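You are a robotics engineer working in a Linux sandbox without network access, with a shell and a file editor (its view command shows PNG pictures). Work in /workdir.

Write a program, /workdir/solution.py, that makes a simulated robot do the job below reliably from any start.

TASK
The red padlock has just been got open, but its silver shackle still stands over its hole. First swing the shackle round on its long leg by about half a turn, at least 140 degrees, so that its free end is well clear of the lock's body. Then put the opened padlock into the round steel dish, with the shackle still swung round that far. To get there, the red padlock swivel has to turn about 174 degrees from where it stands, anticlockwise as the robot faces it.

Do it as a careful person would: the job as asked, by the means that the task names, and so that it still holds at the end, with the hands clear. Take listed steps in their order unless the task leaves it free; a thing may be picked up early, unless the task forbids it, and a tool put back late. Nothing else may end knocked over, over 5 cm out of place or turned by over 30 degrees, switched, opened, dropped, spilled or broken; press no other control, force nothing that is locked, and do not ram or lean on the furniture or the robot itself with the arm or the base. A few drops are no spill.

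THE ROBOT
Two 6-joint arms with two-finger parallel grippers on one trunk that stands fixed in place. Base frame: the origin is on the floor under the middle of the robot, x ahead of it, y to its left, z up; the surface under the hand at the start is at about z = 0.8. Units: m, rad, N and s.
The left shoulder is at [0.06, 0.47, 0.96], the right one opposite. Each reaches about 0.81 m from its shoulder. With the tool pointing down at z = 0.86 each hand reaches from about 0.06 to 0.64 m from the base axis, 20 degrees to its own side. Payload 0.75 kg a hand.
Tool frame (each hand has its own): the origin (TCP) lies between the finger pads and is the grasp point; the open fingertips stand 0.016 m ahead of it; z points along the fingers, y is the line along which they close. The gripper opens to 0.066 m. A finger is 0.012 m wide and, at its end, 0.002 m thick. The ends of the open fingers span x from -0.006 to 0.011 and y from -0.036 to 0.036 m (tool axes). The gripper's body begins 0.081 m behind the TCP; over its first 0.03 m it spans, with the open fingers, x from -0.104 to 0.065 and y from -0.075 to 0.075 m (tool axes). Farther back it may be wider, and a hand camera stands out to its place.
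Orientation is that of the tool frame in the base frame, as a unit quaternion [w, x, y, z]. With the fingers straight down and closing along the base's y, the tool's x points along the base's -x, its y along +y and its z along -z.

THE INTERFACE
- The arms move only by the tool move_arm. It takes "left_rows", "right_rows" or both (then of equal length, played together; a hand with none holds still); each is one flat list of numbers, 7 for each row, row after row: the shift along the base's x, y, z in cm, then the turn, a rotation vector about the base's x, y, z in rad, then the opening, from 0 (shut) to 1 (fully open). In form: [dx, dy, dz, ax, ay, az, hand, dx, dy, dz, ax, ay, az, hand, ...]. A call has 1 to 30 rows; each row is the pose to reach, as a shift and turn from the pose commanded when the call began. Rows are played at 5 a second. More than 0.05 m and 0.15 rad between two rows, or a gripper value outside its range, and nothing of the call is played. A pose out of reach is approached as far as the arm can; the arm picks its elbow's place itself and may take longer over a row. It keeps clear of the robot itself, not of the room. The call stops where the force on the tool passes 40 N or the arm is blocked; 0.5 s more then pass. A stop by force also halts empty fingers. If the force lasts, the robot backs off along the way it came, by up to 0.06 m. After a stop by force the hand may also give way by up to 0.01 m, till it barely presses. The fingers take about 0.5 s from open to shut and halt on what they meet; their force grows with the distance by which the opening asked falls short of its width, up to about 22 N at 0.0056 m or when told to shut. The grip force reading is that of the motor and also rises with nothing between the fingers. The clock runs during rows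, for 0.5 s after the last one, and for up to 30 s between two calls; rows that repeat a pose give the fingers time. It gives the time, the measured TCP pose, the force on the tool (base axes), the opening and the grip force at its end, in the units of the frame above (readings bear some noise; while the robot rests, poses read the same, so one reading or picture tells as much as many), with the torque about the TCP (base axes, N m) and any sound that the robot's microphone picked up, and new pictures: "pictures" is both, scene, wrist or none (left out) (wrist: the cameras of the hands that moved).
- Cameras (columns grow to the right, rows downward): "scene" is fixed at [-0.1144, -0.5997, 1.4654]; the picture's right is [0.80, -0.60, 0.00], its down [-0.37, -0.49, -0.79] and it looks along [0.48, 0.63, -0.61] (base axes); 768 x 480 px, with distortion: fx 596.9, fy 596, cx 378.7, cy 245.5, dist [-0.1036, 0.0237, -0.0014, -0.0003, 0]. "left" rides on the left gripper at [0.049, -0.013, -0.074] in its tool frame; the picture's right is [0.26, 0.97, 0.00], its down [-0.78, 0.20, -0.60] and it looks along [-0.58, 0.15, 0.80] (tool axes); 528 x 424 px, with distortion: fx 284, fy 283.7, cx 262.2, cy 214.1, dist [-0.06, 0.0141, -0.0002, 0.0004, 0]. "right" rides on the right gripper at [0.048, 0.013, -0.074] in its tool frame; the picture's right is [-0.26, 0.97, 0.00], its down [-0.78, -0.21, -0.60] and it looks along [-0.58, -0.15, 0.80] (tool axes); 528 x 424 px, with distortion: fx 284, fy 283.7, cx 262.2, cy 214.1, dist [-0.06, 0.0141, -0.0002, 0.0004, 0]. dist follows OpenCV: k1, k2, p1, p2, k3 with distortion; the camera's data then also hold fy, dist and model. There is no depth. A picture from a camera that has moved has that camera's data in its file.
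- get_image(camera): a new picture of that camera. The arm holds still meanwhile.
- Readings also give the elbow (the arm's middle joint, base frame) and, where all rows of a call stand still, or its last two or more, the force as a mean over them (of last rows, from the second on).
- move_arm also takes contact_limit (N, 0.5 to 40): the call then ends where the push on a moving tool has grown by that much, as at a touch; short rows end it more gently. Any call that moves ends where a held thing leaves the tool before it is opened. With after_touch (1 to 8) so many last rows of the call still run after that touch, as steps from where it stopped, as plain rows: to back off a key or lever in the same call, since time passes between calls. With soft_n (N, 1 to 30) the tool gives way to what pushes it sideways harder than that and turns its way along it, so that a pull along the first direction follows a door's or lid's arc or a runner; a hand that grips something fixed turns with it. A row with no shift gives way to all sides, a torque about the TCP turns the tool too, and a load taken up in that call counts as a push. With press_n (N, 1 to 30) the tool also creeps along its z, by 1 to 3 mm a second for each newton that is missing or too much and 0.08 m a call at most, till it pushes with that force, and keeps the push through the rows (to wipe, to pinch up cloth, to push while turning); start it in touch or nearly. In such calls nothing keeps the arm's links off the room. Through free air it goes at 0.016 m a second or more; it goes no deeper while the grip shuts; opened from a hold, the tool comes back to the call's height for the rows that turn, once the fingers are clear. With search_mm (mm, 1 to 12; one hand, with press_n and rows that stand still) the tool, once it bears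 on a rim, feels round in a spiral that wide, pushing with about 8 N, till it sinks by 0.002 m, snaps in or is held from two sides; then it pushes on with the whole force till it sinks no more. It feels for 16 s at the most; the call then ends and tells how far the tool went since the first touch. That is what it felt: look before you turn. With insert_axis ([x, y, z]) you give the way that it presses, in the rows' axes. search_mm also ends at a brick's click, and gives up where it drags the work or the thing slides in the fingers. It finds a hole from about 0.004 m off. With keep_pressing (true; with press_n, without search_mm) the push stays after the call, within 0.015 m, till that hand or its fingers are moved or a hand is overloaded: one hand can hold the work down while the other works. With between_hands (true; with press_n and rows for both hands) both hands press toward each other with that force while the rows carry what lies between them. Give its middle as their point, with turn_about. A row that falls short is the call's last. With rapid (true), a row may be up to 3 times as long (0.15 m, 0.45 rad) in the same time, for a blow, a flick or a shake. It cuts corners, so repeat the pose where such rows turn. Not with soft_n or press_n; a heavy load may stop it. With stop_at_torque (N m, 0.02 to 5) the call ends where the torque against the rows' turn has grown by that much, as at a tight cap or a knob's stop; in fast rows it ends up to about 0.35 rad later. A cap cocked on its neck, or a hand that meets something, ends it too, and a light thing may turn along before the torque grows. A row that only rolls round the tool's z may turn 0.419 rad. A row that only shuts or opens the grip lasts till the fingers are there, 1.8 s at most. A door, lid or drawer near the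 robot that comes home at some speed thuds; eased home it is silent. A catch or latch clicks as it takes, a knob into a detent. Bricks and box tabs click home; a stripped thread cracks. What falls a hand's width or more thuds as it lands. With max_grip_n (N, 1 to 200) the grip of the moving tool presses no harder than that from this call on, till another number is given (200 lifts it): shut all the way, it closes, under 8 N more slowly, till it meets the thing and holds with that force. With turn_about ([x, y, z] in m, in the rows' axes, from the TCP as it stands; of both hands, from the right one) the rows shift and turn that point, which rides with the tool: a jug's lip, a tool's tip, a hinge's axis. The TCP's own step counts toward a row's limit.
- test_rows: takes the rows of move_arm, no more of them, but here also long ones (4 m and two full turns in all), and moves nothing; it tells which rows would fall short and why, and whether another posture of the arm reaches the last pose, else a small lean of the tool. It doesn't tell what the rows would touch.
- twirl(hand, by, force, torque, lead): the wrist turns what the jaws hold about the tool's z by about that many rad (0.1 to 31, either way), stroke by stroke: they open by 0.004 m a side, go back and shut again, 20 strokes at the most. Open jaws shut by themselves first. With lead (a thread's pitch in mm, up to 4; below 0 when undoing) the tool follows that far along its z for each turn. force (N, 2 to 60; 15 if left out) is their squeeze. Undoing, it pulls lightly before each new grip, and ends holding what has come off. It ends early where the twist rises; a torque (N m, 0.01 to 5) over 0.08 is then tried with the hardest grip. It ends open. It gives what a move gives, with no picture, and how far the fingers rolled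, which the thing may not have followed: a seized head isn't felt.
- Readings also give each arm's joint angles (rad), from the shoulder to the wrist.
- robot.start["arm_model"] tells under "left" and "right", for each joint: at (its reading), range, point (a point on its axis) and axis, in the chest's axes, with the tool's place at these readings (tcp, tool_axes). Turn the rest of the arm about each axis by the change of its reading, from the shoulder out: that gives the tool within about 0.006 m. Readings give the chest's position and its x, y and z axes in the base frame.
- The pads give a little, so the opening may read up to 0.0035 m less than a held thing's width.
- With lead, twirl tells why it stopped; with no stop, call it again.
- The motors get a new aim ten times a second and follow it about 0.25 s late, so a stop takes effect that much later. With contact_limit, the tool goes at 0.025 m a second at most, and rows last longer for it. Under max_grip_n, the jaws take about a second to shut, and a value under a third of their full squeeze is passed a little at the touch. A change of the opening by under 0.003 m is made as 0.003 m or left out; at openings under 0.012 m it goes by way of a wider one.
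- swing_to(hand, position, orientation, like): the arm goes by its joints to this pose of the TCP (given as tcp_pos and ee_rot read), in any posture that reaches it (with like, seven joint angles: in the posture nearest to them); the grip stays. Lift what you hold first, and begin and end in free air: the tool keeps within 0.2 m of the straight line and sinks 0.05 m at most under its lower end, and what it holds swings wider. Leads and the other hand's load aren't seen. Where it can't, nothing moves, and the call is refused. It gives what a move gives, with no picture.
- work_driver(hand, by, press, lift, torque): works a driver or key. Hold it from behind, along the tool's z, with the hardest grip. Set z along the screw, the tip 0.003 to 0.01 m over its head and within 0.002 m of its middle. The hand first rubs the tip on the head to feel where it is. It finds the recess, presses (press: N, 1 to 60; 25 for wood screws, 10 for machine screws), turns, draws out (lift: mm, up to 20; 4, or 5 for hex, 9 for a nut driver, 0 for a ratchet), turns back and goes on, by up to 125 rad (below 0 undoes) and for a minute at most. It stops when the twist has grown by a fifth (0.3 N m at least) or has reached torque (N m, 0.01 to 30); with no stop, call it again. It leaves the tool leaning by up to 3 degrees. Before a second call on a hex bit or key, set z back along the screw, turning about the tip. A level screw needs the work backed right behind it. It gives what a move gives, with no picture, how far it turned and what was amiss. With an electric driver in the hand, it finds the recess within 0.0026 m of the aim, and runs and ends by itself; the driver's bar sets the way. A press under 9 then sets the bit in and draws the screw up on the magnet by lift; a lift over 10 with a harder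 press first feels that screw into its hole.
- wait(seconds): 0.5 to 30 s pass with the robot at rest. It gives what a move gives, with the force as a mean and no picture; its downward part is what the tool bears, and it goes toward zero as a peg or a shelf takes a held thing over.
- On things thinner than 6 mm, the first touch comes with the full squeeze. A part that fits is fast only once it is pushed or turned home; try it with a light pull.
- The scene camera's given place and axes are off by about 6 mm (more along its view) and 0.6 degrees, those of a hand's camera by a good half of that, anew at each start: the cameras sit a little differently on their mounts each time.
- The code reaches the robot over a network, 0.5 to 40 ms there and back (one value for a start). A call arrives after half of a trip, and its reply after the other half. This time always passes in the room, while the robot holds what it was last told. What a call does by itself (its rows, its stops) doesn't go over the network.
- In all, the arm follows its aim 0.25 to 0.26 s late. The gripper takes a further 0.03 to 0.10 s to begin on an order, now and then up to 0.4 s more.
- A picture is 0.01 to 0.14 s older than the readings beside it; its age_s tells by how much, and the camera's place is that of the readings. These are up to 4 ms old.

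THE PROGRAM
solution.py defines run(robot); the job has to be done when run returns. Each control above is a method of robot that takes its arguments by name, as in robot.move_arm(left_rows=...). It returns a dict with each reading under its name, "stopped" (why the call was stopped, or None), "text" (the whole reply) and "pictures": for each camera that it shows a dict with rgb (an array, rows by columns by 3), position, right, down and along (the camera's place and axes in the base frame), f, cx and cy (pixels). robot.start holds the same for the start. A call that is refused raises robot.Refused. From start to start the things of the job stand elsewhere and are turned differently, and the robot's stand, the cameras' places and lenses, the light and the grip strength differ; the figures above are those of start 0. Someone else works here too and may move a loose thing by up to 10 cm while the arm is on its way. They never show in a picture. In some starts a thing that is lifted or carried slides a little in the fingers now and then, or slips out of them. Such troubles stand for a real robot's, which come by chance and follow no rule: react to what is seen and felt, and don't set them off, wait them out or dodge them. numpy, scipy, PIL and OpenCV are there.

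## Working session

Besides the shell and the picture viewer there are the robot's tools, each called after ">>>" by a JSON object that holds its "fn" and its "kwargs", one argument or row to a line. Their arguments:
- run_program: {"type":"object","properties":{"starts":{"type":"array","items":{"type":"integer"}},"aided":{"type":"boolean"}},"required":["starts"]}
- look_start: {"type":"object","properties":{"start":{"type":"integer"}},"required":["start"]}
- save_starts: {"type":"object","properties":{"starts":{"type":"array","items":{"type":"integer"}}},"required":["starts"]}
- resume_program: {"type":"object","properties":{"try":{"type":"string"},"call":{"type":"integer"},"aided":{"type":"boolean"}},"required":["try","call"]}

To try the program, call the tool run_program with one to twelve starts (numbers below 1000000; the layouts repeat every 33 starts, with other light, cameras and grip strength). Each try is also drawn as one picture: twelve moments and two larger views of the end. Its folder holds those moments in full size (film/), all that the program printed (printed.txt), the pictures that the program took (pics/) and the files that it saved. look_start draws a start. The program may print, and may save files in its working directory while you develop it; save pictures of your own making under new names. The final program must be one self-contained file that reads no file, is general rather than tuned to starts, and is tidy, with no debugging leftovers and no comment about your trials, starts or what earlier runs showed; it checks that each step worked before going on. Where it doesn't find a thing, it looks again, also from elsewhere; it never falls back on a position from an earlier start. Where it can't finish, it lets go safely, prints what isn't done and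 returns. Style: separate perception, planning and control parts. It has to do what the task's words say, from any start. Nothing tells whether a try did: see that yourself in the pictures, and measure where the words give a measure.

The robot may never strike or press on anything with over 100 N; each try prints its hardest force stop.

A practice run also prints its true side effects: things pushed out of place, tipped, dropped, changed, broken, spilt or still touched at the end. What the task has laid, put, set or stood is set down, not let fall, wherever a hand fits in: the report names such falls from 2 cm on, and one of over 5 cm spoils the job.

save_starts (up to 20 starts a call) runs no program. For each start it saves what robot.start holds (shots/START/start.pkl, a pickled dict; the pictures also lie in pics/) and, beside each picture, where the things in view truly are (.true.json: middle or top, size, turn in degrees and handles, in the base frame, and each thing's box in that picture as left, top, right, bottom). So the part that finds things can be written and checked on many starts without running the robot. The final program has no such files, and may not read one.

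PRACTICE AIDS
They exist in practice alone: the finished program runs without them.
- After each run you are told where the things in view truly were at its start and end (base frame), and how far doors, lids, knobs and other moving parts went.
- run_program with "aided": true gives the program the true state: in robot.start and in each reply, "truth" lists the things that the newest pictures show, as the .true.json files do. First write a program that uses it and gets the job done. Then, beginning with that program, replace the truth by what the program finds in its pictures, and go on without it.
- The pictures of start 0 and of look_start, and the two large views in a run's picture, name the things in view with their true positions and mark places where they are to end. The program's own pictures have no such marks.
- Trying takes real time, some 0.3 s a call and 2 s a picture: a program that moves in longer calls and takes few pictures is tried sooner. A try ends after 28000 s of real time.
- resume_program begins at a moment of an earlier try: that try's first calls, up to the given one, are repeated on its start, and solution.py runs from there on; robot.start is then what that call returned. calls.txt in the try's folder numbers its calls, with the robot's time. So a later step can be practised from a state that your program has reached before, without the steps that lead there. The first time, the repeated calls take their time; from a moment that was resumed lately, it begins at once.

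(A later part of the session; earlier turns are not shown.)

>>> {"fn": "run_program", "kwargs": {
  "starts": [18,19,20,21,22,23,24,25]
}}

```text
start 18: the program ran to its end; ended at 112 s after 76 calls; force stops 0; side effects: none; picture: runs/014_start18/film.png
truly, at the start (base frame, m): red padlock middle [0.439, 0.05, 0.808], turned -90.0 degrees; steel parts dish middle [0.32, -0.144, 0.821], turned 37.0 degrees; red padlock shackle middle [0.404, 0.051, 0.807], slid to 0.008 (shut 0.0, open 0.008); twenty-two millimetre spanner middle [0.538, -0.189, 0.804], turned -88.0 degrees; red padlock key middle [0.457, 0.05, 0.808], turned -90.0 degrees; twenty-four millimetre spanner middle [0.546, -0.465, 0.805], turned 91.0 degrees; small padlock shackle middle [0.696, -0.282, 0.844], slid to 0.0001 (shut 0.0, open 0.008)
truly, at the end (base frame, m): red padlock middle [0.338, -0.149, 0.822], turned -29.0 degrees; steel parts dish middle [0.32, -0.144, 0.821], turned 37.0 degrees; red padlock shackle middle [0.299, -0.168, 0.821], slid to 0.008 (shut 0.0, open 0.008); red padlock key middle [0.347, -0.134, 0.822], turned -29.0 degrees; twenty-four millimetre spanner middle [0.546, -0.465, 0.805], turned 91.0 degrees; vice jaw middle [0.62, 0.47, 0.87], slid to -0.0 (shut 0.0, open 0.08); twenty-two millimetre spanner middle [0.538, -0.189, 0.804], turned -88.0 degrees
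truly, parts that move: red padlock shackle slides from 0 (shut) to 8 (open) mm: 8 at the start, 8 to 8 on the way, 8 at the end; small padlock shackle slides from 0 (shut) to 8 (open) mm: 0.1 at the start, 0.1 to 0.1 on the way, 0.1 at the end; blue padlock shackle slides from 0 (shut) to 9 (open) mm: 0.1 at the start, 0.1 to 0.1 on the way, 0.1 at the end; vice jaw slides from 0 (shut) to 80 (open) mm: -0 at the start, -0 to -0 on the way, -0 at the end; vice screw bar turns from 0 (shut) to 200 (open) degrees: -0 at the start, -0 to -0 on the way, -0 at the end
Done: the opened padlock lies in the dish.

start 19: the program ran to its end; ended at 133 s after 92 calls; force stops 0; side effects: none; picture: runs/014_start19/film.png
truly, at the start (base frame, m): red padlock middle [0.389, 0.05, 0.808], turned -91.0 degrees; steel parts dish middle [0.327, -0.241, 0.821], turned -169.0 degrees; red padlock shackle middle [0.354, 0.051, 0.807], slid to 0.008 (shut 0.0, open 0.008); red padlock key middle [0.407, 0.05, 0.808], turned -91.0 degrees; blue padlock shackle middle [0.582, 0.079, 0.809], slid to 0.0001 (shut 0.0, open 0.009); blue padlock middle [0.612, 0.092, 0.809], turned -65.0 degrees; twenty-two millimetre spanner middle [0.488, -0.189, 0.804], turned -88.0 degrees; blue padlock key middle [0.631, 0.1, 0.809], turned -65.0 degrees; small padlock shackle middle [0.646, -0.282, 0.844], slid to 0.0001 (shut 0.0, open 0.008)
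truly, at the end (base frame, m): red padlock middle [0.32, -0.246, 0.822], turned -179.0 degrees; steel parts dish middle [0.327, -0.241, 0.821], turned -169.0 degrees; red padlock key middle [0.32, -0.264, 0.822], turned -179.0 degrees; red padlock shackle middle [0.344, -0.21, 0.821], slid to 0.008 (shut 0.0, open 0.008); twenty-four millimetre spanner middle [0.496, -0.465, 0.805], turned 91.0 degrees; vice jaw middle [0.57, 0.47, 0.87], slid to -0.0 (shut 0.0, open 0.08); twenty-two millimetre spanner middle [0.488, -0.189, 0.804], turned -88.0 degrees; small padlock shackle middle [0.646, -0.282, 0.844], slid to 0.0001 (shut 0.0, open 0.008); small padlock middle [0.646, -0.282, 0.816], turned 145.0 degrees
truly, parts that move: red padlock shackle slides from 0 (shut) to 8 (open) mm: 8 at the start, 8 to 8 on the way, 8 at the end; blue padlock shackle slides from 0 (shut) to 9 (open) mm: 0.1 at the start, 0.1 to 0.1 on the way, 0.1 at the end; small padlock shackle slides from 0 (shut) to 8 (open) mm: 0.1 at the start, 0.1 to 0.1 on the way, 0.1 at the end; vice jaw slides from 0 (shut) to 80 (open) mm: -0 at the start, -0 to -0 on the way, -0 at the end
Looking again, as the lock slipped out of the fingers.
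Done: the opened padlock lies in the dish.

start 20: the program ran to its end; ended at 98 s after 54 calls; force stops 0; side effects: none; picture: runs/014_start20/film.png
truly, at the start (base frame, m): red padlock middle [0.439, 0.0, 0.808], turned -90.0 degrees; steel parts dish middle [0.314, -0.211, 0.821], turned -63.0 degrees; twenty-two millimetre spanner middle [0.538, -0.239, 0.804], turned -88.0 degrees; red padlock shackle middle [0.404, 0.001, 0.807], slid to 0.008 (shut 0.0, open 0.008); red padlock key middle [0.457, 0.0, 0.808], turned -90.0 degrees; small padlock shackle middle [0.696, -0.332, 0.844], slid to 0.0001 (shut 0.0, open 0.008); twenty-four millimetre spanner middle [0.546, -0.515, 0.805], turned 91.0 degrees; small padlock middle [0.696, -0.332, 0.816], turned 145.0 degrees; blue padlock shackle middle [0.632, 0.029, 0.809], slid to 0.0001 (shut 0.0, open 0.009)
truly, at the end (base frame, m): red padlock middle [0.314, -0.199, 0.822], turned 87.0 degrees; steel parts dish middle [0.314, -0.209, 0.821], turned -63.0 degrees; red padlock shackle middle [0.348, -0.226, 0.821], slid to 0.008 (shut 0.0, open 0.008); red padlock key middle [0.296, -0.197, 0.822], turned 87.0 degrees; twenty-two millimetre spanner middle [0.538, -0.239, 0.804], turned -88.0 degrees; vice jaw middle [0.62, 0.42, 0.87], slid to -0.0 (shut 0.0, open 0.08); twenty-four millimetre spanner middle [0.546, -0.515, 0.805], turned 91.0 degrees
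truly, parts that move: red padlock shackle slides from 0 (shut) to 8 (open) mm: 8 at the start, 8 to 8 on the way, 8 at the end; small padlock shackle slides from 0 (shut) to 8 (open) mm: 0.1 at the start, 0.1 to 0.1 on the way, 0.1 at the end; blue padlock shackle slides from 0 (shut) to 9 (open) mm: 0.1 at the start, 0.1 to 0.1 on the way, 0.1 at the end; vice jaw slides from 0 (shut) to 80 (open) mm: -0 at the start, -0 to -0 on the way, -0 at the end; vice screw bar turns from 0 (shut) to 200 (open) degrees: -0 at the start, -0 to -0 on the way, -0 at the end
Done: the opened padlock lies in the dish.

start 21: the program ran to its end; ended at 123 s after 78 calls; force stops 0; side effects: none; picture: runs/014_start21/film.png
truly, at the start (base frame, m): red padlock middle [0.489, 0.05, 0.808], turned -91.0 degrees; steel parts dish middle [0.398, -0.254, 0.821], turned 29.0 degrees; red padlock shackle middle [0.454, 0.051, 0.807], slid to 0.008 (shut 0.0, open 0.008); red padlock key middle [0.507, 0.05, 0.808], turned -91.0 degrees; twenty-two millimetre spanner middle [0.588, -0.189, 0.804], turned -88.0 degrees
truly, at the end (base frame, m): red padlock middle [0.4, -0.242, 0.822], turned 66.0 degrees; steel parts dish middle [0.398, -0.254, 0.821], turned 29.0 degrees; red padlock shackle middle [0.421, -0.279, 0.823], slid to 0.008 (shut 0.0, open 0.008); red padlock key middle [0.383, -0.234, 0.822], turned 66.0 degrees; twenty-four millimetre spanner middle [0.596, -0.465, 0.805], turned 91.0 degrees; twenty-two millimetre spanner middle [0.588, -0.189, 0.804], turned -88.0 degrees; vice jaw middle [0.67, 0.47, 0.87], slid to -0.0 (shut 0.0, open 0.08)
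truly, parts that move: red padlock shackle slides from 0 (shut) to 8 (open) mm: 8 at the start, 8 to 8 on the way, 8 at the end; blue padlock shackle slides from 0 (shut) to 9 (open) mm: 0.1 at the start, 0.1 to 0.1 on the way, 0.1 at the end; small padlock shackle slides from 0 (shut) to 8 (open) mm: 0.1 at the start, 0.1 to 0.1 on the way, 0.1 at the end; vice jaw slides from 0 (shut) to 80 (open) mm: -0 at the start, -0 to -0 on the way, -0 at the end
Done: the opened padlock lies in the dish.

start 22: the program ran to its end; ended at 135 s after 94 calls; force stops 0; side effects: none; picture: runs/014_start22/film.png
truly, at the start (base frame, m): red padlock middle [0.489, 0.0, 0.808], turned -90.0 degrees; steel parts dish middle [0.372, -0.245, 0.821], turned 144.0 degrees; red padlock shackle middle [0.454, 0.001, 0.807], slid to 0.008 (shut 0.0, open 0.008); twenty-two millimetre spanner middle [0.588, -0.239, 0.804], turned -88.0 degrees; red padlock key middle [0.507, 0.0, 0.808], turned -90.0 degrees
truly, at the end (base frame, m): red padlock middle [0.361, -0.248, 0.822], turned 179.0 degrees; steel parts dish middle [0.372, -0.245, 0.821], turned 144.0 degrees; red padlock key middle [0.361, -0.266, 0.822], turned 179.0 degrees; red padlock shackle middle [0.387, -0.213, 0.821], slid to 0.008 (shut 0.0, open 0.008); twenty-two millimetre spanner middle [0.588, -0.239, 0.804], turned -88.0 degrees; twenty-four millimetre spanner middle [0.596, -0.515, 0.805], turned 91.0 degrees
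truly, parts that move: red padlock shackle slides from 0 (shut) to 8 (open) mm: 8 at the start, 8 to 8 on the way, 8 at the end; vice jaw slides from 0 (shut) to 80 (open) mm: -0 at the start, -0 to -0 on the way, -0 at the end; blue padlock shackle slides from 0 (shut) to 9 (open) mm: 0.1 at the start, 0.1 to 0.1 on the way, 0.1 at the end; small padlock shackle slides from 0 (shut) to 8 (open) mm: 0.1 at the start, 0.1 to 0.1 on the way, 0.1 at the end
Looking again, as the lock slipped out of the fingers.
Done: the opened padlock lies in the dish.

start 23: the program ran to its end; ended at 148 s after 98 calls; force stops 0; side effects: none; picture: runs/014_start23/film.png
truly, at the start (base frame, m): red padlock middle [0.439, 0.05, 0.808], turned -90.0 degrees; steel parts dish middle [0.308, -0.185, 0.821], turned -95.0 degrees; red padlock shackle middle [0.404, 0.051, 0.807], slid to 0.008 (shut 0.0, open 0.008); red padlock key middle [0.457, 0.05, 0.808], turned -90.0 degrees; twenty-two millimetre spanner middle [0.538, -0.189, 0.804], turned -88.0 degrees; blue padlock shackle middle [0.632, 0.079, 0.809], slid to 0.0001 (shut 0.0, open 0.009); blue padlock middle [0.662, 0.092, 0.809], turned -65.0 degrees; blue padlock key middle [0.681, 0.1, 0.809], turned -65.0 degrees
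truly, at the end (base frame, m): red padlock middle [0.309, -0.17, 0.822], turned 88.0 degrees; steel parts dish middle [0.308, -0.185, 0.821], turned -95.0 degrees; red padlock shackle middle [0.343, -0.196, 0.822], slid to 0.008 (shut 0.0, open 0.008); red padlock key middle [0.291, -0.17, 0.822], turned 88.0 degrees; twenty-four millimetre spanner middle [0.546, -0.465, 0.805], turned 91.0 degrees; twenty-two millimetre spanner middle [0.538, -0.189, 0.804], turned -88.0 degrees; vice jaw middle [0.62, 0.47, 0.87], slid to -0.0 (shut 0.0, open 0.08); vice screw bar middle [0.62, 0.545, 0.846], turned to -0.0 degrees (shut 0.0, open 200.0)
truly, parts that move: red padlock shackle slides from 0 (shut) to 8 (open) mm: 8 at the start, 8 to 8 on the way, 8 at the end; blue padlock shackle slides from 0 (shut) to 9 (open) mm: 0.1 at the start, 0.1 to 0.1 on the way, 0.1 at the end; small padlock shackle slides from 0 (shut) to 8 (open) mm: 0.1 at the start, 0.1 to 0.1 on the way, 0.1 at the end; vice jaw slides from 0 (shut) to 80 (open) mm: -0 at the start, -0 to -0 on the way, -0 at the end; vice screw bar turns from 0 (shut) to 200 (open) degrees: -0 at the start, -0 to -0 on the way, -0 at the end
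Looking again, as the lock slipped out of the fingers.
Looking again, as the left arm was stopped: stopped in row 1 (left hand): the held thing left the tool; the commanded pose is now the measured one.
Done: the opened padlock lies in the dish.

start 24: the program ran to its end; ended at 87 s after 53 calls; force stops 0; side effects: none; picture: runs/014_start24/film.png
truly, at the start (base frame, m): red padlock middle [0.439, 0.0, 0.808], turned -90.0 degrees; steel parts dish middle [0.356, -0.354, 0.821], turned -141.0 degrees; twenty-two millimetre spanner middle [0.538, -0.239, 0.804], turned -88.0 degrees; red padlock shackle middle [0.404, 0.001, 0.807], slid to 0.008 (shut 0.0, open 0.008); red padlock key middle [0.457, 0.0, 0.808], turned -90.0 degrees; small padlock shackle middle [0.696, -0.332, 0.844], slid to 0.0001 (shut 0.0, open 0.008); twenty-four millimetre spanner middle [0.546, -0.515, 0.805], turned 91.0 degrees; small padlock middle [0.696, -0.332, 0.816], turned 145.0 degrees; seventeen millimetre spanner middle [0.771, -0.243, 0.803], turned -109.0 degrees; blue padlock shackle middle [0.632, 0.029, 0.809], slid to 0.0001 (shut 0.0, open 0.009)
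truly, at the end (base frame, m): red padlock middle [0.363, -0.36, 0.822], turned -47.0 degrees; steel parts dish middle [0.356, -0.353, 0.821], turned -141.0 degrees; red padlock shackle middle [0.32, -0.365, 0.821], slid to 0.008 (shut 0.0, open 0.008); red padlock key middle [0.376, -0.347, 0.822], turned -47.0 degrees; twenty-two millimetre spanner middle [0.538, -0.239, 0.804], turned -88.0 degrees; twenty-four millimetre spanner middle [0.546, -0.515, 0.805], turned 91.0 degrees
truly, parts that move: red padlock shackle slides from 0 (shut) to 8 (open) mm: 8 at the start, 8 to 8 on the way, 8 at the end; small padlock shackle slides from 0 (shut) to 8 (open) mm: 0.1 at the start, 0.1 to 0.1 on the way, 0.1 at the end; blue padlock shackle slides from 0 (shut) to 9 (open) mm: 0.1 at the start, 0.1 to 0.1 on the way, 0.1 at the end; vice jaw slides from 0 (shut) to 80 (open) mm: -0 at the start, -0 to -0 on the way, -0 at the end; big padlock shackle slides from 0 (shut) to 11 (open) mm: 0.1 at the start, 0.1 to 0.1 on the way, 0.1 at the end
Done: the opened padlock lies in the dish.

start 25: the program ran to its end; ended at 111 s after 73 calls; force stops 0; side effects: none; picture: runs/014_start25/film.png
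truly, at the start (base frame, m): red padlock middle [0.439, 0.05, 0.808], turned -91.0 degrees; steel parts dish middle [0.366, -0.22, 0.821], turned -7.0 degrees; twenty-two millimetre spanner middle [0.538, -0.189, 0.804], turned -88.0 degrees; red padlock shackle middle [0.404, 0.051, 0.807], slid to 0.008 (shut 0.0, open 0.008); red padlock key middle [0.457, 0.05, 0.808], turned -91.0 degrees; small padlock shackle middle [0.696, -0.282, 0.844], slid to 0.0001 (shut 0.0, open 0.008); twenty-four millimetre spanner middle [0.546, -0.465, 0.805], turned 91.0 degrees; small padlock middle [0.696, -0.282, 0.816], turned 145.0 degrees; blue padlock shackle middle [0.632, 0.079, 0.809], slid to 0.0001 (shut 0.0, open 0.009)
truly, at the end (base frame, m): red padlock middle [0.353, -0.223, 0.822], turned 179.0 degrees; steel parts dish middle [0.366, -0.22, 0.821], turned -7.0 degrees; red padlock key middle [0.353, -0.241, 0.822], turned 179.0 degrees; red padlock shackle middle [0.379, -0.188, 0.821], slid to 0.008 (shut 0.0, open 0.008); twenty-four millimetre spanner middle [0.546, -0.465, 0.805], turned 91.0 degrees; twenty-two millimetre spanner middle [0.538, -0.189, 0.804], turned -88.0 degrees; vice jaw middle [0.62, 0.47, 0.87], slid to -0.0 (shut 0.0, open 0.08)
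truly, parts that move: red padlock shackle slides from 0 (shut) to 8 (open) mm: 8 at the start, 8 to 8 on the way, 8 at the end; small padlock shackle slides from 0 (shut) to 8 (open) mm: 0.1 at the start, 0.1 to 0.1 on the way, 0.1 at the end; blue padlock shackle slides from 0 (shut) to 9 (open) mm: 0.1 at the start, 0.1 to 0.1 on the way, 0.1 at the end; vice jaw slides from 0 (shut) to 80 (open) mm: -0 at the start, -0 to -0 on the way, -0 at the end
Done: the opened padlock lies in the dish.
```

```bash
cd /workdir; cp solution.py good_014.py; for s in 19 22 23; do echo == $s; grep -B5 -A3 "Looking" runs/014_start$s/trace.txt | cut -c1-165; done; echo == 20; tail -22 runs/014_start20/trace.txt | cut -c1-165;  echo == 24; tail -16 runs/014_start24/trace.txt | cut -c1-165
```

```text
== 19
   [6] follow_lying_lock: p[392.3  47.3 809.8] x[-1.    0.03  0.02] z[ 0.02 -0.03  1.  ] phi -10 b 0.73 w 0.99 (0.1s)
18 pick/lift left n3 p[396.  46. 834.] err[ 0.1  0.7 -7. ][0.7 0.3 0.2] F[  2.  -1. -11.] gap 0.0372 
   [7] find_held_lock: p[ 5.5  0.4 10.1] x[ 0.97  0.01 -0.26] z[-0.26 -0.01 -0.97] phi -8 b 0.56 w 1.00 (0.4s)
   [8] plan_station: cost 0.9 None None p[370.2   9.2 856.8] x[ 0.01 -0.91  0.42] z[ 0.01 -0.42 -0.91] (0.1s)
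22 swing/travel left n17 p[392.  38. 858.] err[21.8 29.2  0.8][ 25.8 -28.3 -72.5] F[-7. 10. -0.] gap 0.0 stopped in row 5 (left hand): the held thing left the tool; 
Looking again, as the lock slipped out of the fingers.
25 let_go left n10 p[381.  38. 950.] err[ 0.5 -4.7 13.4][-1.1 -1.4 -0.4] F[ 1.  0. -9.] gap 0.0 
   [8] find_dish: [ 0.3266 -0.2366  0.814 ] (1.9s)
   [9] red_places: [array([0.3818, 0.0534, 0.8075])] (0.0s)
== 22
   [12] follow_lying_lock: p[367.4   2.2 806.4] x[-1.   -0.04  0.03] z[ 0.04 -0.03  1.  ] phi -3 b 0.80 w 0.95 (0.1s)
53 pick/lift right n3 p[368.   5. 833.] err[-0.1 -1.3 -5.5][-0.5  0.4 -0.1] F[  2.   2. -10.] gap 0.037 
   [13] find_held_lock: p[ 2.9 -0.3 11. ] x[ 0.95 -0.01 -0.32] z[-0.32  0.02 -0.95] phi -3 b 0.71 w 0.96 (0.4s)
   [14] plan_station: cost 0.8 None None p[370.1  -6.7 859.1] x[0.01 0.93 0.37] z[ 0.01  0.37 -0.93] (0.1s)
57 swing/travel right n17 p[367.   4. 854.] err[-3.3 11.1 -5.1][-20.8 -27.8  70.6] F[ 0. -1.  0.] gap 0.0 stopped in row 5 (right hand): the held thing left the tool
Looking again, as the lock slipped out of the fingers.
60 let_go right n10 p[358.   2. 947.] err[ 4.1  4.8 14.3][ 1.3 -0.9  0.2] F[ 0. -2. -9.] gap 0.0 
   [14] find_dish: [ 0.3838 -0.2452  0.814 ] (1.5s)
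   [15] red_places: [array([ 0.3764, -0.0028,  0.8075])] (0.0s)
== 23
   [5] follow_lying_lock: p[441.2  49.7 806. ] x[-1.    0.08 -0.03] z[-0.04 -0.04  1.  ] phi 1 b 0.69 w 0.99 (0.1s)
14 pick/settle left n1 p[436.  48. 836.] err[ 0.4 -0.6  0.9][-0.1 -0.1  0.1] F[ 1. -0.  5.] gap 0.066 
15 advance/pick left n3 p[439.  49. 818.] err[-1.9 -0.   3.3][ 0.1  0.1 -0.1] F[-12.  14.   8.] gap 0.0655 
   [6] follow_lying_lock: p[441.7  49.3 806.1] x[-1.    0.08  0.01] z[ 0.01 -0.04  1.  ] phi -5 b 0.67 w 0.95 (0.1s)
18 pick/lift left n3 p[439.  51. 832.] err[-1.3  3.7 -5.6][0.7 0.3 0.3] F[-2.  3. -6.] gap 0.0294 
Looking again, as the lock slipped out of the fingers.
19 let_go left n10 p[439.  50. 834.] err[ 17.7   1.2 -74.9][-0.2 -0.1 -0. ] F[-5.  8. -1.] gap 0.0 stopped in row 1 (left hand): the held thing left the tool; the co
Looking again, as the left arm was stopped: stopped in row 1 (left hand): the held thing left the tool; the commanded pose is now the measured one.
22 let_go left n10 p[424.  47. 919.] err[ 2.5 -1.9  7.2][-0.4 -0.6 -0.1] F[ -1.   1. -10.] gap 0.0 
   [7] find_dish: [ 0.3014 -0.1814  0.814 ] (1.5s)
   [8] red_places: [array([0.434 , 0.0574, 0.8075])] (0.0s)
== 20
40 push/settle left n1 p[374.  44. 862.] err[-0.1 -0.2 -0.2][ 0.2  0.  -0.1] F[-12.  11.   4.] gap 0.0 
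43 swing/push left n9 p[361.  38. 871.] err[ 0.7  1.  -0.8][ 0.1 -0.1 -0. ] F[12. -8. -8.] gap 0.0 
45 swing/push left n9 p[361.  26. 887.] err[0.9 0.3 1.2][-0.  -0.3  0. ] F[-1.  3. -9.] gap 0.0 
48 swing/push left n9 p[371.  16. 895.] err[-1.3 -1.1 -0.4][ 0.   0.3 -0.2] F[-14.  12.   2.] gap 0.0 
50 swing/push left n8 p[388.  16. 897.] err[-0.3 -0.8  1. ][-0.1 -0.  -0.1] F[-5.  5.  3.] gap 0.0 
52 swing/push left n8 p[398.  20. 892.] err[-3.1 -1.8  2.7][-0.2 -0.1 -0.2] F[-15.   8.   4.] gap 0.0 
55 swing/push left n7 p[399.  60. 923.] err[ 1.8  1.5 -1.8][ 0.  -0.   0.2] F[ 14. -13.  -6.] gap 0.0 
   [12] find_held_lock: p[ 3.8 -0.3 10.1] x[ 0.97  0.01 -0.23] z[-0.23  0.02 -0.97] phi 171 b 0.61 w 0.90 (0.4s)
60 park/travel left n18 p[ 299.  361. 1070.] err[-1.4  0.8  0.5][0.  0.2 0.3] F[  1.  -2. -10.] gap 0.0 
   [13] find_dish: [ 0.3094 -0.2152  0.814 ] (1.5s)
   [14] plan_placing: cost 0.0 None None p[ 303.  -204.3  832.2] x[ 0.97  0.   -0.23] z[-0.23 -0.02 -0.97] (0.0s)
76 lay_in_dish/travel right n62 p[ 304. -206.  873.] err[ 0.9 -1.6 -3. ][-0.2 -0.3  0.1] F[2. 3. 6.] gap 0.037 
   [14] find_held_lock: p[ 3.9 -0.1 10. ] x[ 0.97 -0.   -0.22] z[-0.22  0.01 -0.97] phi 176 b 0.63 w 0.65 (0.4s)
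   [15] find_dish: [ 0.318  -0.2118  0.814 ] (0.5s)
78 lay_down/settle right n2 p[ 311. -200.  872.] err[-0.1  1.2 -1.5][ 0.2  0.3 -0.1] F[-7. -6.  1.] gap 0.037 
80 lay_in_dish/lay_down right n4 p[ 314. -200.  844.] err[ 3.   0.3 -0. ][ 0.3 -0.7  0. ] F[3. 1. 5.] gap 0.037 
81 lay_in_dish/lay_down right n3 p[ 311. -201.  832.] err[ 0.1 -0.2  4.7][ 0.2 -0.3 -0.3] F[ 1.  0. 13.] gap 0.037 
85 lay_in_dish/lay_down right n8 p[ 325. -198.  893.] err[0.2 1.6 2.7][ 0.7 -0.5  0.2] F[ -2.  -1. -10.] gap 0.0499 
   [16] follow_lying_lock: p[ 314.3 -199.4  821.4] x[ 1.   -0.   -0.06] z[ 0.06 -0.02  1.  ] phi 164 b 0.70 w 0.56 (0.1s)
88 let_go right n10 p[ 338. -199.  972.] err[ 0.  -0.8  0.4][-0.1  0.  -0.2] F[ -1.  -1. -10.] gap 0.0499 
98 park/travel right n23 p[ 299. -359. 1070.] err[-1.2  1.  -0.3][ 0.   0.2 -0.1] F[10.  6.  5.] gap 0.0499 
Done: the opened padlock lies in the dish.
== 24
57 swing/push left n7 p[401.  13. 920.] err[ 0.2  1.7 -0.9][0.2 0.  0.2] F[ 13. -12.  -5.] gap 0.0 
   [13] find_held_lock: p[ 5.3 -0.3 11.6] x[ 0.99  0.01 -0.15] z[-0.15 -0.05 -0.99] phi 174 b 0.66 w 0.82 (0.4s)
62 park/travel left n18 p[ 300.  362. 1070.] err[-0.5  1.7 -0.2][0.3 0.2 0.5] F[ 8. -4. -1.] gap 0.0 
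   [14] find_dish: [ 0.3628 -0.3512  0.814 ] (1.6s)
   [15] plan_placing: cost 0.0 None None p[ 375.9 -352.2  833.7] x[-0.68 -0.71 -0.15] z[ 0.14  0.07 -0.99] (0.0s)
73 lay_in_dish/travel right n36 p[ 377. -352.  879.] err[ 1.1 -0.   1.3][-0.5 -0.3  0. ] F[2. 1. 7.] gap 0.0371 
   [15] find_held_lock: p[ 4.2 -0.4 13.1] x[ 0.99  0.01 -0.14] z[-0.14 -0.05 -0.99] phi 175 b 0.70 w 0.49 (0.3s)
   [16] find_dish: [ 0.354 -0.357  0.814] (0.4s)
75 lay_down/settle right n2 p[ 367. -359.  878.] err[ 0.8  0.  -0.6][-0.3 -0.1  0.2] F[14.  6. -8.] gap 0.0371 
76 lay_in_dish/lay_down right n4 p[ 366. -359.  847.] err[ 0.1  0.  -0. ][ 0.3  0.  -0.1] F[2. 1. 7.] gap 0.0371 
78 lay_in_dish/lay_down right n3 p[ 367. -358.  832.] err[0.7 0.3 1.8][ 0.3 -0.1 -0.6] F[ 1.  0. 12.] gap 0.0371 
82 lay_in_dish/lay_down right n8 p[ 359. -362.  897.] err[0.8 0.8 2.2][ 0.2 -0.5 -0.6] F[ -1.   0. -11.] gap 0.0502 
   [17] follow_lying_lock: p[ 361.5 -361.9  819.5] x[-0.71 -0.7  -0.01] z[-0.   -0.01  1.  ] phi 175 b 0.71 w 0.53 (0.1s)
84 let_go right n10 p[ 350. -366.  976.] err[-1.  -0.6  0.4][0.2 0.1 0. ] F[  2.   0. -10.] gap 0.0502 
87 park/travel right n9 p[ 300. -361. 1070.] err[-0.3 -0.8  0. ][ 0.1 -0.3  0.3] F[ 2. -0. -8.] gap 0.0502 
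Done: the opened padlock lies in the dish.
```

```bash
cd /workdir; cat > errs.py <<'EOF'
import re,sys,glob,numpy as np
for pat in sys.argv[1:]:
    D={}
    for f in glob.glob(f'runs/{pat}_*/trace.txt'):
        for l in open(f):
            m=re.match(r'\d+ (\S+) (left|right) n\d+ p\[.*?\] err\[(.*?)\]\[(.*?)\]',l)
            if m and 'stopped' not in l: D.setdefault(m[1],[]).append([float(x) for x in (m[3]+' '+m[4]).split()])
    print(pat)
    for k,v in sorted(D.items()):
        v=np.array(v); print(f'  {k:22} n{len(v):3} rms',np.sqrt((v**2).mean(0)).round(1),'z min',v[:,2].min(),'max',np.linalg.norm(v[:,:3],axis=1).max().round(1))
EOF
python errs.py 013 014
```

```text
013
  advance/pick           n 38 rms [1.9 2.  4.2 0.4 0.4 0.2] z min -13.4 max 13.9
  find_lock/travel       n  6 rms [2.9 3.6 7.8 0.6 0.5 0.6] z min -10.7 max 11.8
  lay_aside/lay_down     n 15 rms [2.1 2.3 6.1 0.6 0.7 0.4] z min -12.0 max 13.2
  lay_aside/travel       n  5 rms [ 4.9  3.9 11.1  0.7  1.2  1.2] z min -13.3 max 15.4
  lay_down/settle        n 21 rms [2.4 2.  4.7 0.4 0.4 0.3] z min -12.2 max 15.0
  lay_in_dish/lay_down   n 18 rms [1.7 1.2 4.5 0.3 0.5 0.4] z min -5.1 max 8.3
  lay_in_dish/travel     n  6 rms [1.7 1.7 3.9 0.6 1.1 0.5] z min -5.0 max 7.1
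  let_go                 n  6 rms [1.7 1.6 1.3 0.3 0.2 0.3] z min -1.0 max 4.5
  line_up/settle         n 15 rms [1.2 0.9 1.2 0.2 0.2 0.2] z min -2.2 max 3.5
  line_up/travel         n  6 rms [5.4 2.3 8.9 1.2 2.1 0.9] z min -12.9 max 16.6
  park/travel            n 23 rms [1.7 2.9 8.7 1.8 1.6 0.6] z min -0.5 max 19.2
  pick/lift              n 11 rms [0.8 1.6 6.3 0.6 0.4 0.1] z min -11.3 max 11.5
  pick/settle            n 21 rms [1.1 1.4 3.3 0.4 0.2 0.2] z min -12.5 max 13.5
  pick/travel            n 11 rms [3.3 1.5 6.7 0.5 0.5 0.4] z min -10.9 max 12.6
  push/settle            n 11 rms [1.8 1.8 5.3 0.5 0.6 0.4] z min -11.9 max 12.8
  swing/line_up          n 12 rms [2.5 0.9 3.9 0.4 0.4 0.6] z min -10.7 max 10.8
  swing/push             n 36 rms [1.2 1.1 1.5 0.2 0.2 0.2] z min -4.7 max 4.8
  swing/travel           n  6 rms [2.6 2.5 4.2 1.5 0.3 0.3] z min 0.2 max 9.6
014
  advance/pick           n 53 rms [1.6 1.6 2.6 0.3 0.3 0.3] z min -5.8 max 6.8
  find_lock/travel       n 11 rms [1.1 1.1 4.7 0.6 0.4 0.3] z min -5.6 max 9.6
  lay_aside/lay_down     n 18 rms [1.5 2.5 5.1 0.6 0.5 0.4] z min -3.2 max 10.3
  lay_aside/travel       n  6 rms [3.  1.3 5.  0.4 0.6 1.2] z min -8.9 max 11.2
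  lay_down/settle        n 22 rms [2.1 2.7 3.5 0.6 0.5 0.3] z min -11.9 max 12.9
  lay_in_dish/lay_down   n 24 rms [1.3 1.  3.3 0.3 0.3 0.2] z min -2.6 max 6.5
  lay_in_dish/travel     n  8 rms [2.4 1.9 2.5 0.4 0.8 0.4] z min -4.4 max 6.1
  let_go                 n 11 rms [1.9 2.5 6.3 0.6 0.5 0.2] z min -1.7 max 15.6
  line_up/settle         n 21 rms [1.1 0.9 1.1 0.2 0.2 0.2] z min -2.2 max 3.5
  line_up/travel         n  8 rms [2.  1.2 4.5 0.7 0.3 0.4] z min -7.5 max 7.9
  park/travel            n 31 rms [1.9 2.  2.3 0.7 0.8 0.3] z min -3.6 max 9.3
  pick/lift              n 17 rms [1.1 2.  5.  0.5 0.3 0.2] z min -10.1 max 10.6
  pick/settle            n 27 rms [1.2 1.3 2.5 0.3 0.2 0.2] z min -6.6 max 8.2
  pick/travel            n 17 rms [1.7 1.5 2.6 0.4 0.4 0.3] z min -4.9 max 6.0
  push/settle            n 10 rms [1.  0.6 1.8 0.2 0.2 0.2] z min -3.3 max 4.5
  swing/line_up          n 16 rms [1.3 1.  1.3 0.2 0.3 0.2] z min -2.3 max 3.3
  swing/push             n 48 rms [1.6 1.2 1.4 0.2 0.2 0.2] z min -2.3 max 8.3
  swing/travel           n  8 rms [0.6 1.4 2.4 1.6 0.3 0.5] z min -4.5 max 5.3
```

```bash
cd /workdir && ls && wc -l src/* && cat build.sh && cat src/a_geometry.py
```

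```text
__pycache__
build.sh
col.py
ctl0.py
devtools.py
ed.py
errs.py
exp2.py
exp4.py
exp_lib.py
fingercal.py
good_014.py
id1.py
kin.py
mont.py
pics
redo.py
runs
shots
show.py
solution.py
src
start0
summ.py
t1.py
t10.py
t11.py
t12.py
t13.py
t14.py
t15.py
t16.py
t2.py
t3.py
t4.py
t5.py
t6.py
t7.py
t8.py
t9.py
tips.py
v
vis0.py
  131 src/a_geometry.py
  482 src/b_perception.py
  299 src/c_planning.py
  171 src/d_control.py
  261 src/e_job.py
   74 src/z_dev.py
 1418 total
#!/bin/sh
cd /workdir; cat src/[a-e]_*.py > solution.py
[ "$1" = dev ] && cat src/z_dev.py >> solution.py
python -m py_compile solution.py
"""Swing the red padlock's shackle round by half a turn and lay the lock in the steel dish.

One hand holds the lock by its sides, a little above the bench, while the shut fingers of
the other push the shackle round its long leg. The lock is then laid in the dish; where the
holding hand can't do the next step, the lock is set down and taken again. Every step is
guided and checked by fitting a model of the lock to the hand cameras' pictures.

The lock's frame has its origin in the middle of the body, x towards the shackle and y
towards the hole of the short leg. The swing is the shackle's turn about x, from the hole.
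"""
from collections import namedtuple
from copy import copy
from functools import lru_cache
from itertools import product

import cv2
import numpy as np
from scipy.spatial.transform import Rotation

# ----------------------------------------------------------------------------------------
# Shapes and frames
# ----------------------------------------------------------------------------------------

DEG = np.pi / 180
BENCH_Z = 0.8
WORK_AREA = (0.12, -0.6), (0.7, 0.38)  # corners of the part of the bench that is searched

HALF_LENGTH, HALF_WIDTH, HALF_THICKNESS = 0.0165, 0.019, 0.0075
BODY_ROUNDNESS = 3.0  # exponent of the body's cross-section
LEG_Y = 0.0125  # the legs' distance from the lock's middle
ARCH_X = 0.0335  # where the legs pass into the arch
WIRE_RADIUS = 0.003
KEY_X, KEY_RADIUS = -0.028, 0.0105

DISH_RADIUS, DISH_HEIGHT = 0.073, 0.042
DISH_FLOOR_RADIUS, DISH_FLOOR_HEIGHT = 0.061, 0.014
DISH_DEPTH = DISH_HEIGHT - DISH_FLOOR_HEIGHT

FULL_GAP = 0.066
FINGERTIP = np.array([0.003, 0.0, 0.016])  # middle of the fingertips, tool frame
FINGERTIP_HALF_WIDTH = 0.005
# Corners of a finger's outline as its hand's camera sees it; y counts from the pad.
FINGER_OUTLINE = np.array([[0.0120, 0.0193, -0.014], [0.0084, -0.0001, 0.016],
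                           [-0.0021, -0.0001, 0.016], [-0.0124, 0.0026, -0.014]])
SHUT_FINGERS = np.vstack([(FINGER_OUTLINE + [0, 0.001, 0]) * [1, side, 1] for side in (-1, 1)])


def turn(vector):
    return cv2.Rodrigues(np.array(vector, float))[0]


def turn_between(start, end):
    return Rotation.from_matrix(end @ start.T).as_rotvec()


def wrapped(angle):
    return (angle + np.pi) % (2 * np.pi) - np.pi


class Pose:
    """A place p and axes R. `a @ b` chains two poses, `a @ points` maps points."""

    def __init__(self, p=(0, 0, 0), R=np.eye(3)):
        self.p, self.R = np.array(p, float), np.array(R, float)

    def __matmul__(self, other):
        if isinstance(other, Pose):
            return Pose(self.p + self.R @ other.p, self.R @ other.R)
        return np.asarray(other) @ self.R.T + self.p

    def inverse(self):
        return Pose(-self.R.T @ self.p, self.R.T)

    def shifted(self, shift):
        return Pose(self.p + shift, self.R)

    def raised(self, height):
        return self.shifted([0, 0, height])

    def backed(self, distance):
        return self.shifted(-distance * self.R[:, 2])

    def nudged(self, change):
        return Pose(self.p + change[:3], turn(change[3:6]) @ self.R)

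    def towards(self, other, share):
        return self.nudged(share * np.r_[other.p - self.p, turn_between(self.R, other.R)])

    @property
    def heading(self):
        return np.arctan2(self.R[1, 0], self.R[0, 0])


TURNED_OVER = Pose(R=np.diag([1, -1, -1]))
END_FOR_END = Pose(R=np.diag([-1, -1, 1]))


def level(place, heading):
    return Pose(place, turn([0, 0, heading]))


def ring(count):
    angles = np.linspace(0, 2 * np.pi, count, endpoint=False)
    return np.c_[np.cos(angles), np.sin(angles), np.zeros(count)]


def body_section(x):
    unit = ring(40)[:, :2]
    section = np.sign(unit) * np.abs(unit) ** (2 / BODY_ROUNDNESS)
    return np.c_[np.full(len(unit), x), section * [HALF_WIDTH, HALF_THICKNESS]]


END_FACE = body_section(HALF_LENGTH)
BODY = np.vstack([END_FACE, body_section(-HALF_LENGTH)])
KEY = [KEY_X, 0, 0] + KEY_RADIUS * ring(12)


def round_long_leg(x, radius, angle):
    return np.stack(np.broadcast_arrays(
        x, radius * np.cos(angle) - LEG_Y, radius * np.sin(angle)), -1)


def shackle(swing):
    """Points along the middle of the wire, from the long leg's root to the free end."""
    arch = np.linspace(0, np.pi, 12)
    leg = np.linspace(HALF_LENGTH + 0.005, ARCH_X, 5)[:-1]
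    x = np.r_[leg, ARCH_X + LEG_Y * np.sin(arch), leg[::-1]]
    radius = LEG_Y * np.r_[np.zeros(4), 1 - np.cos(arch), np.full(4, 2)]
    return round_long_leg(x, radius, swing)
```

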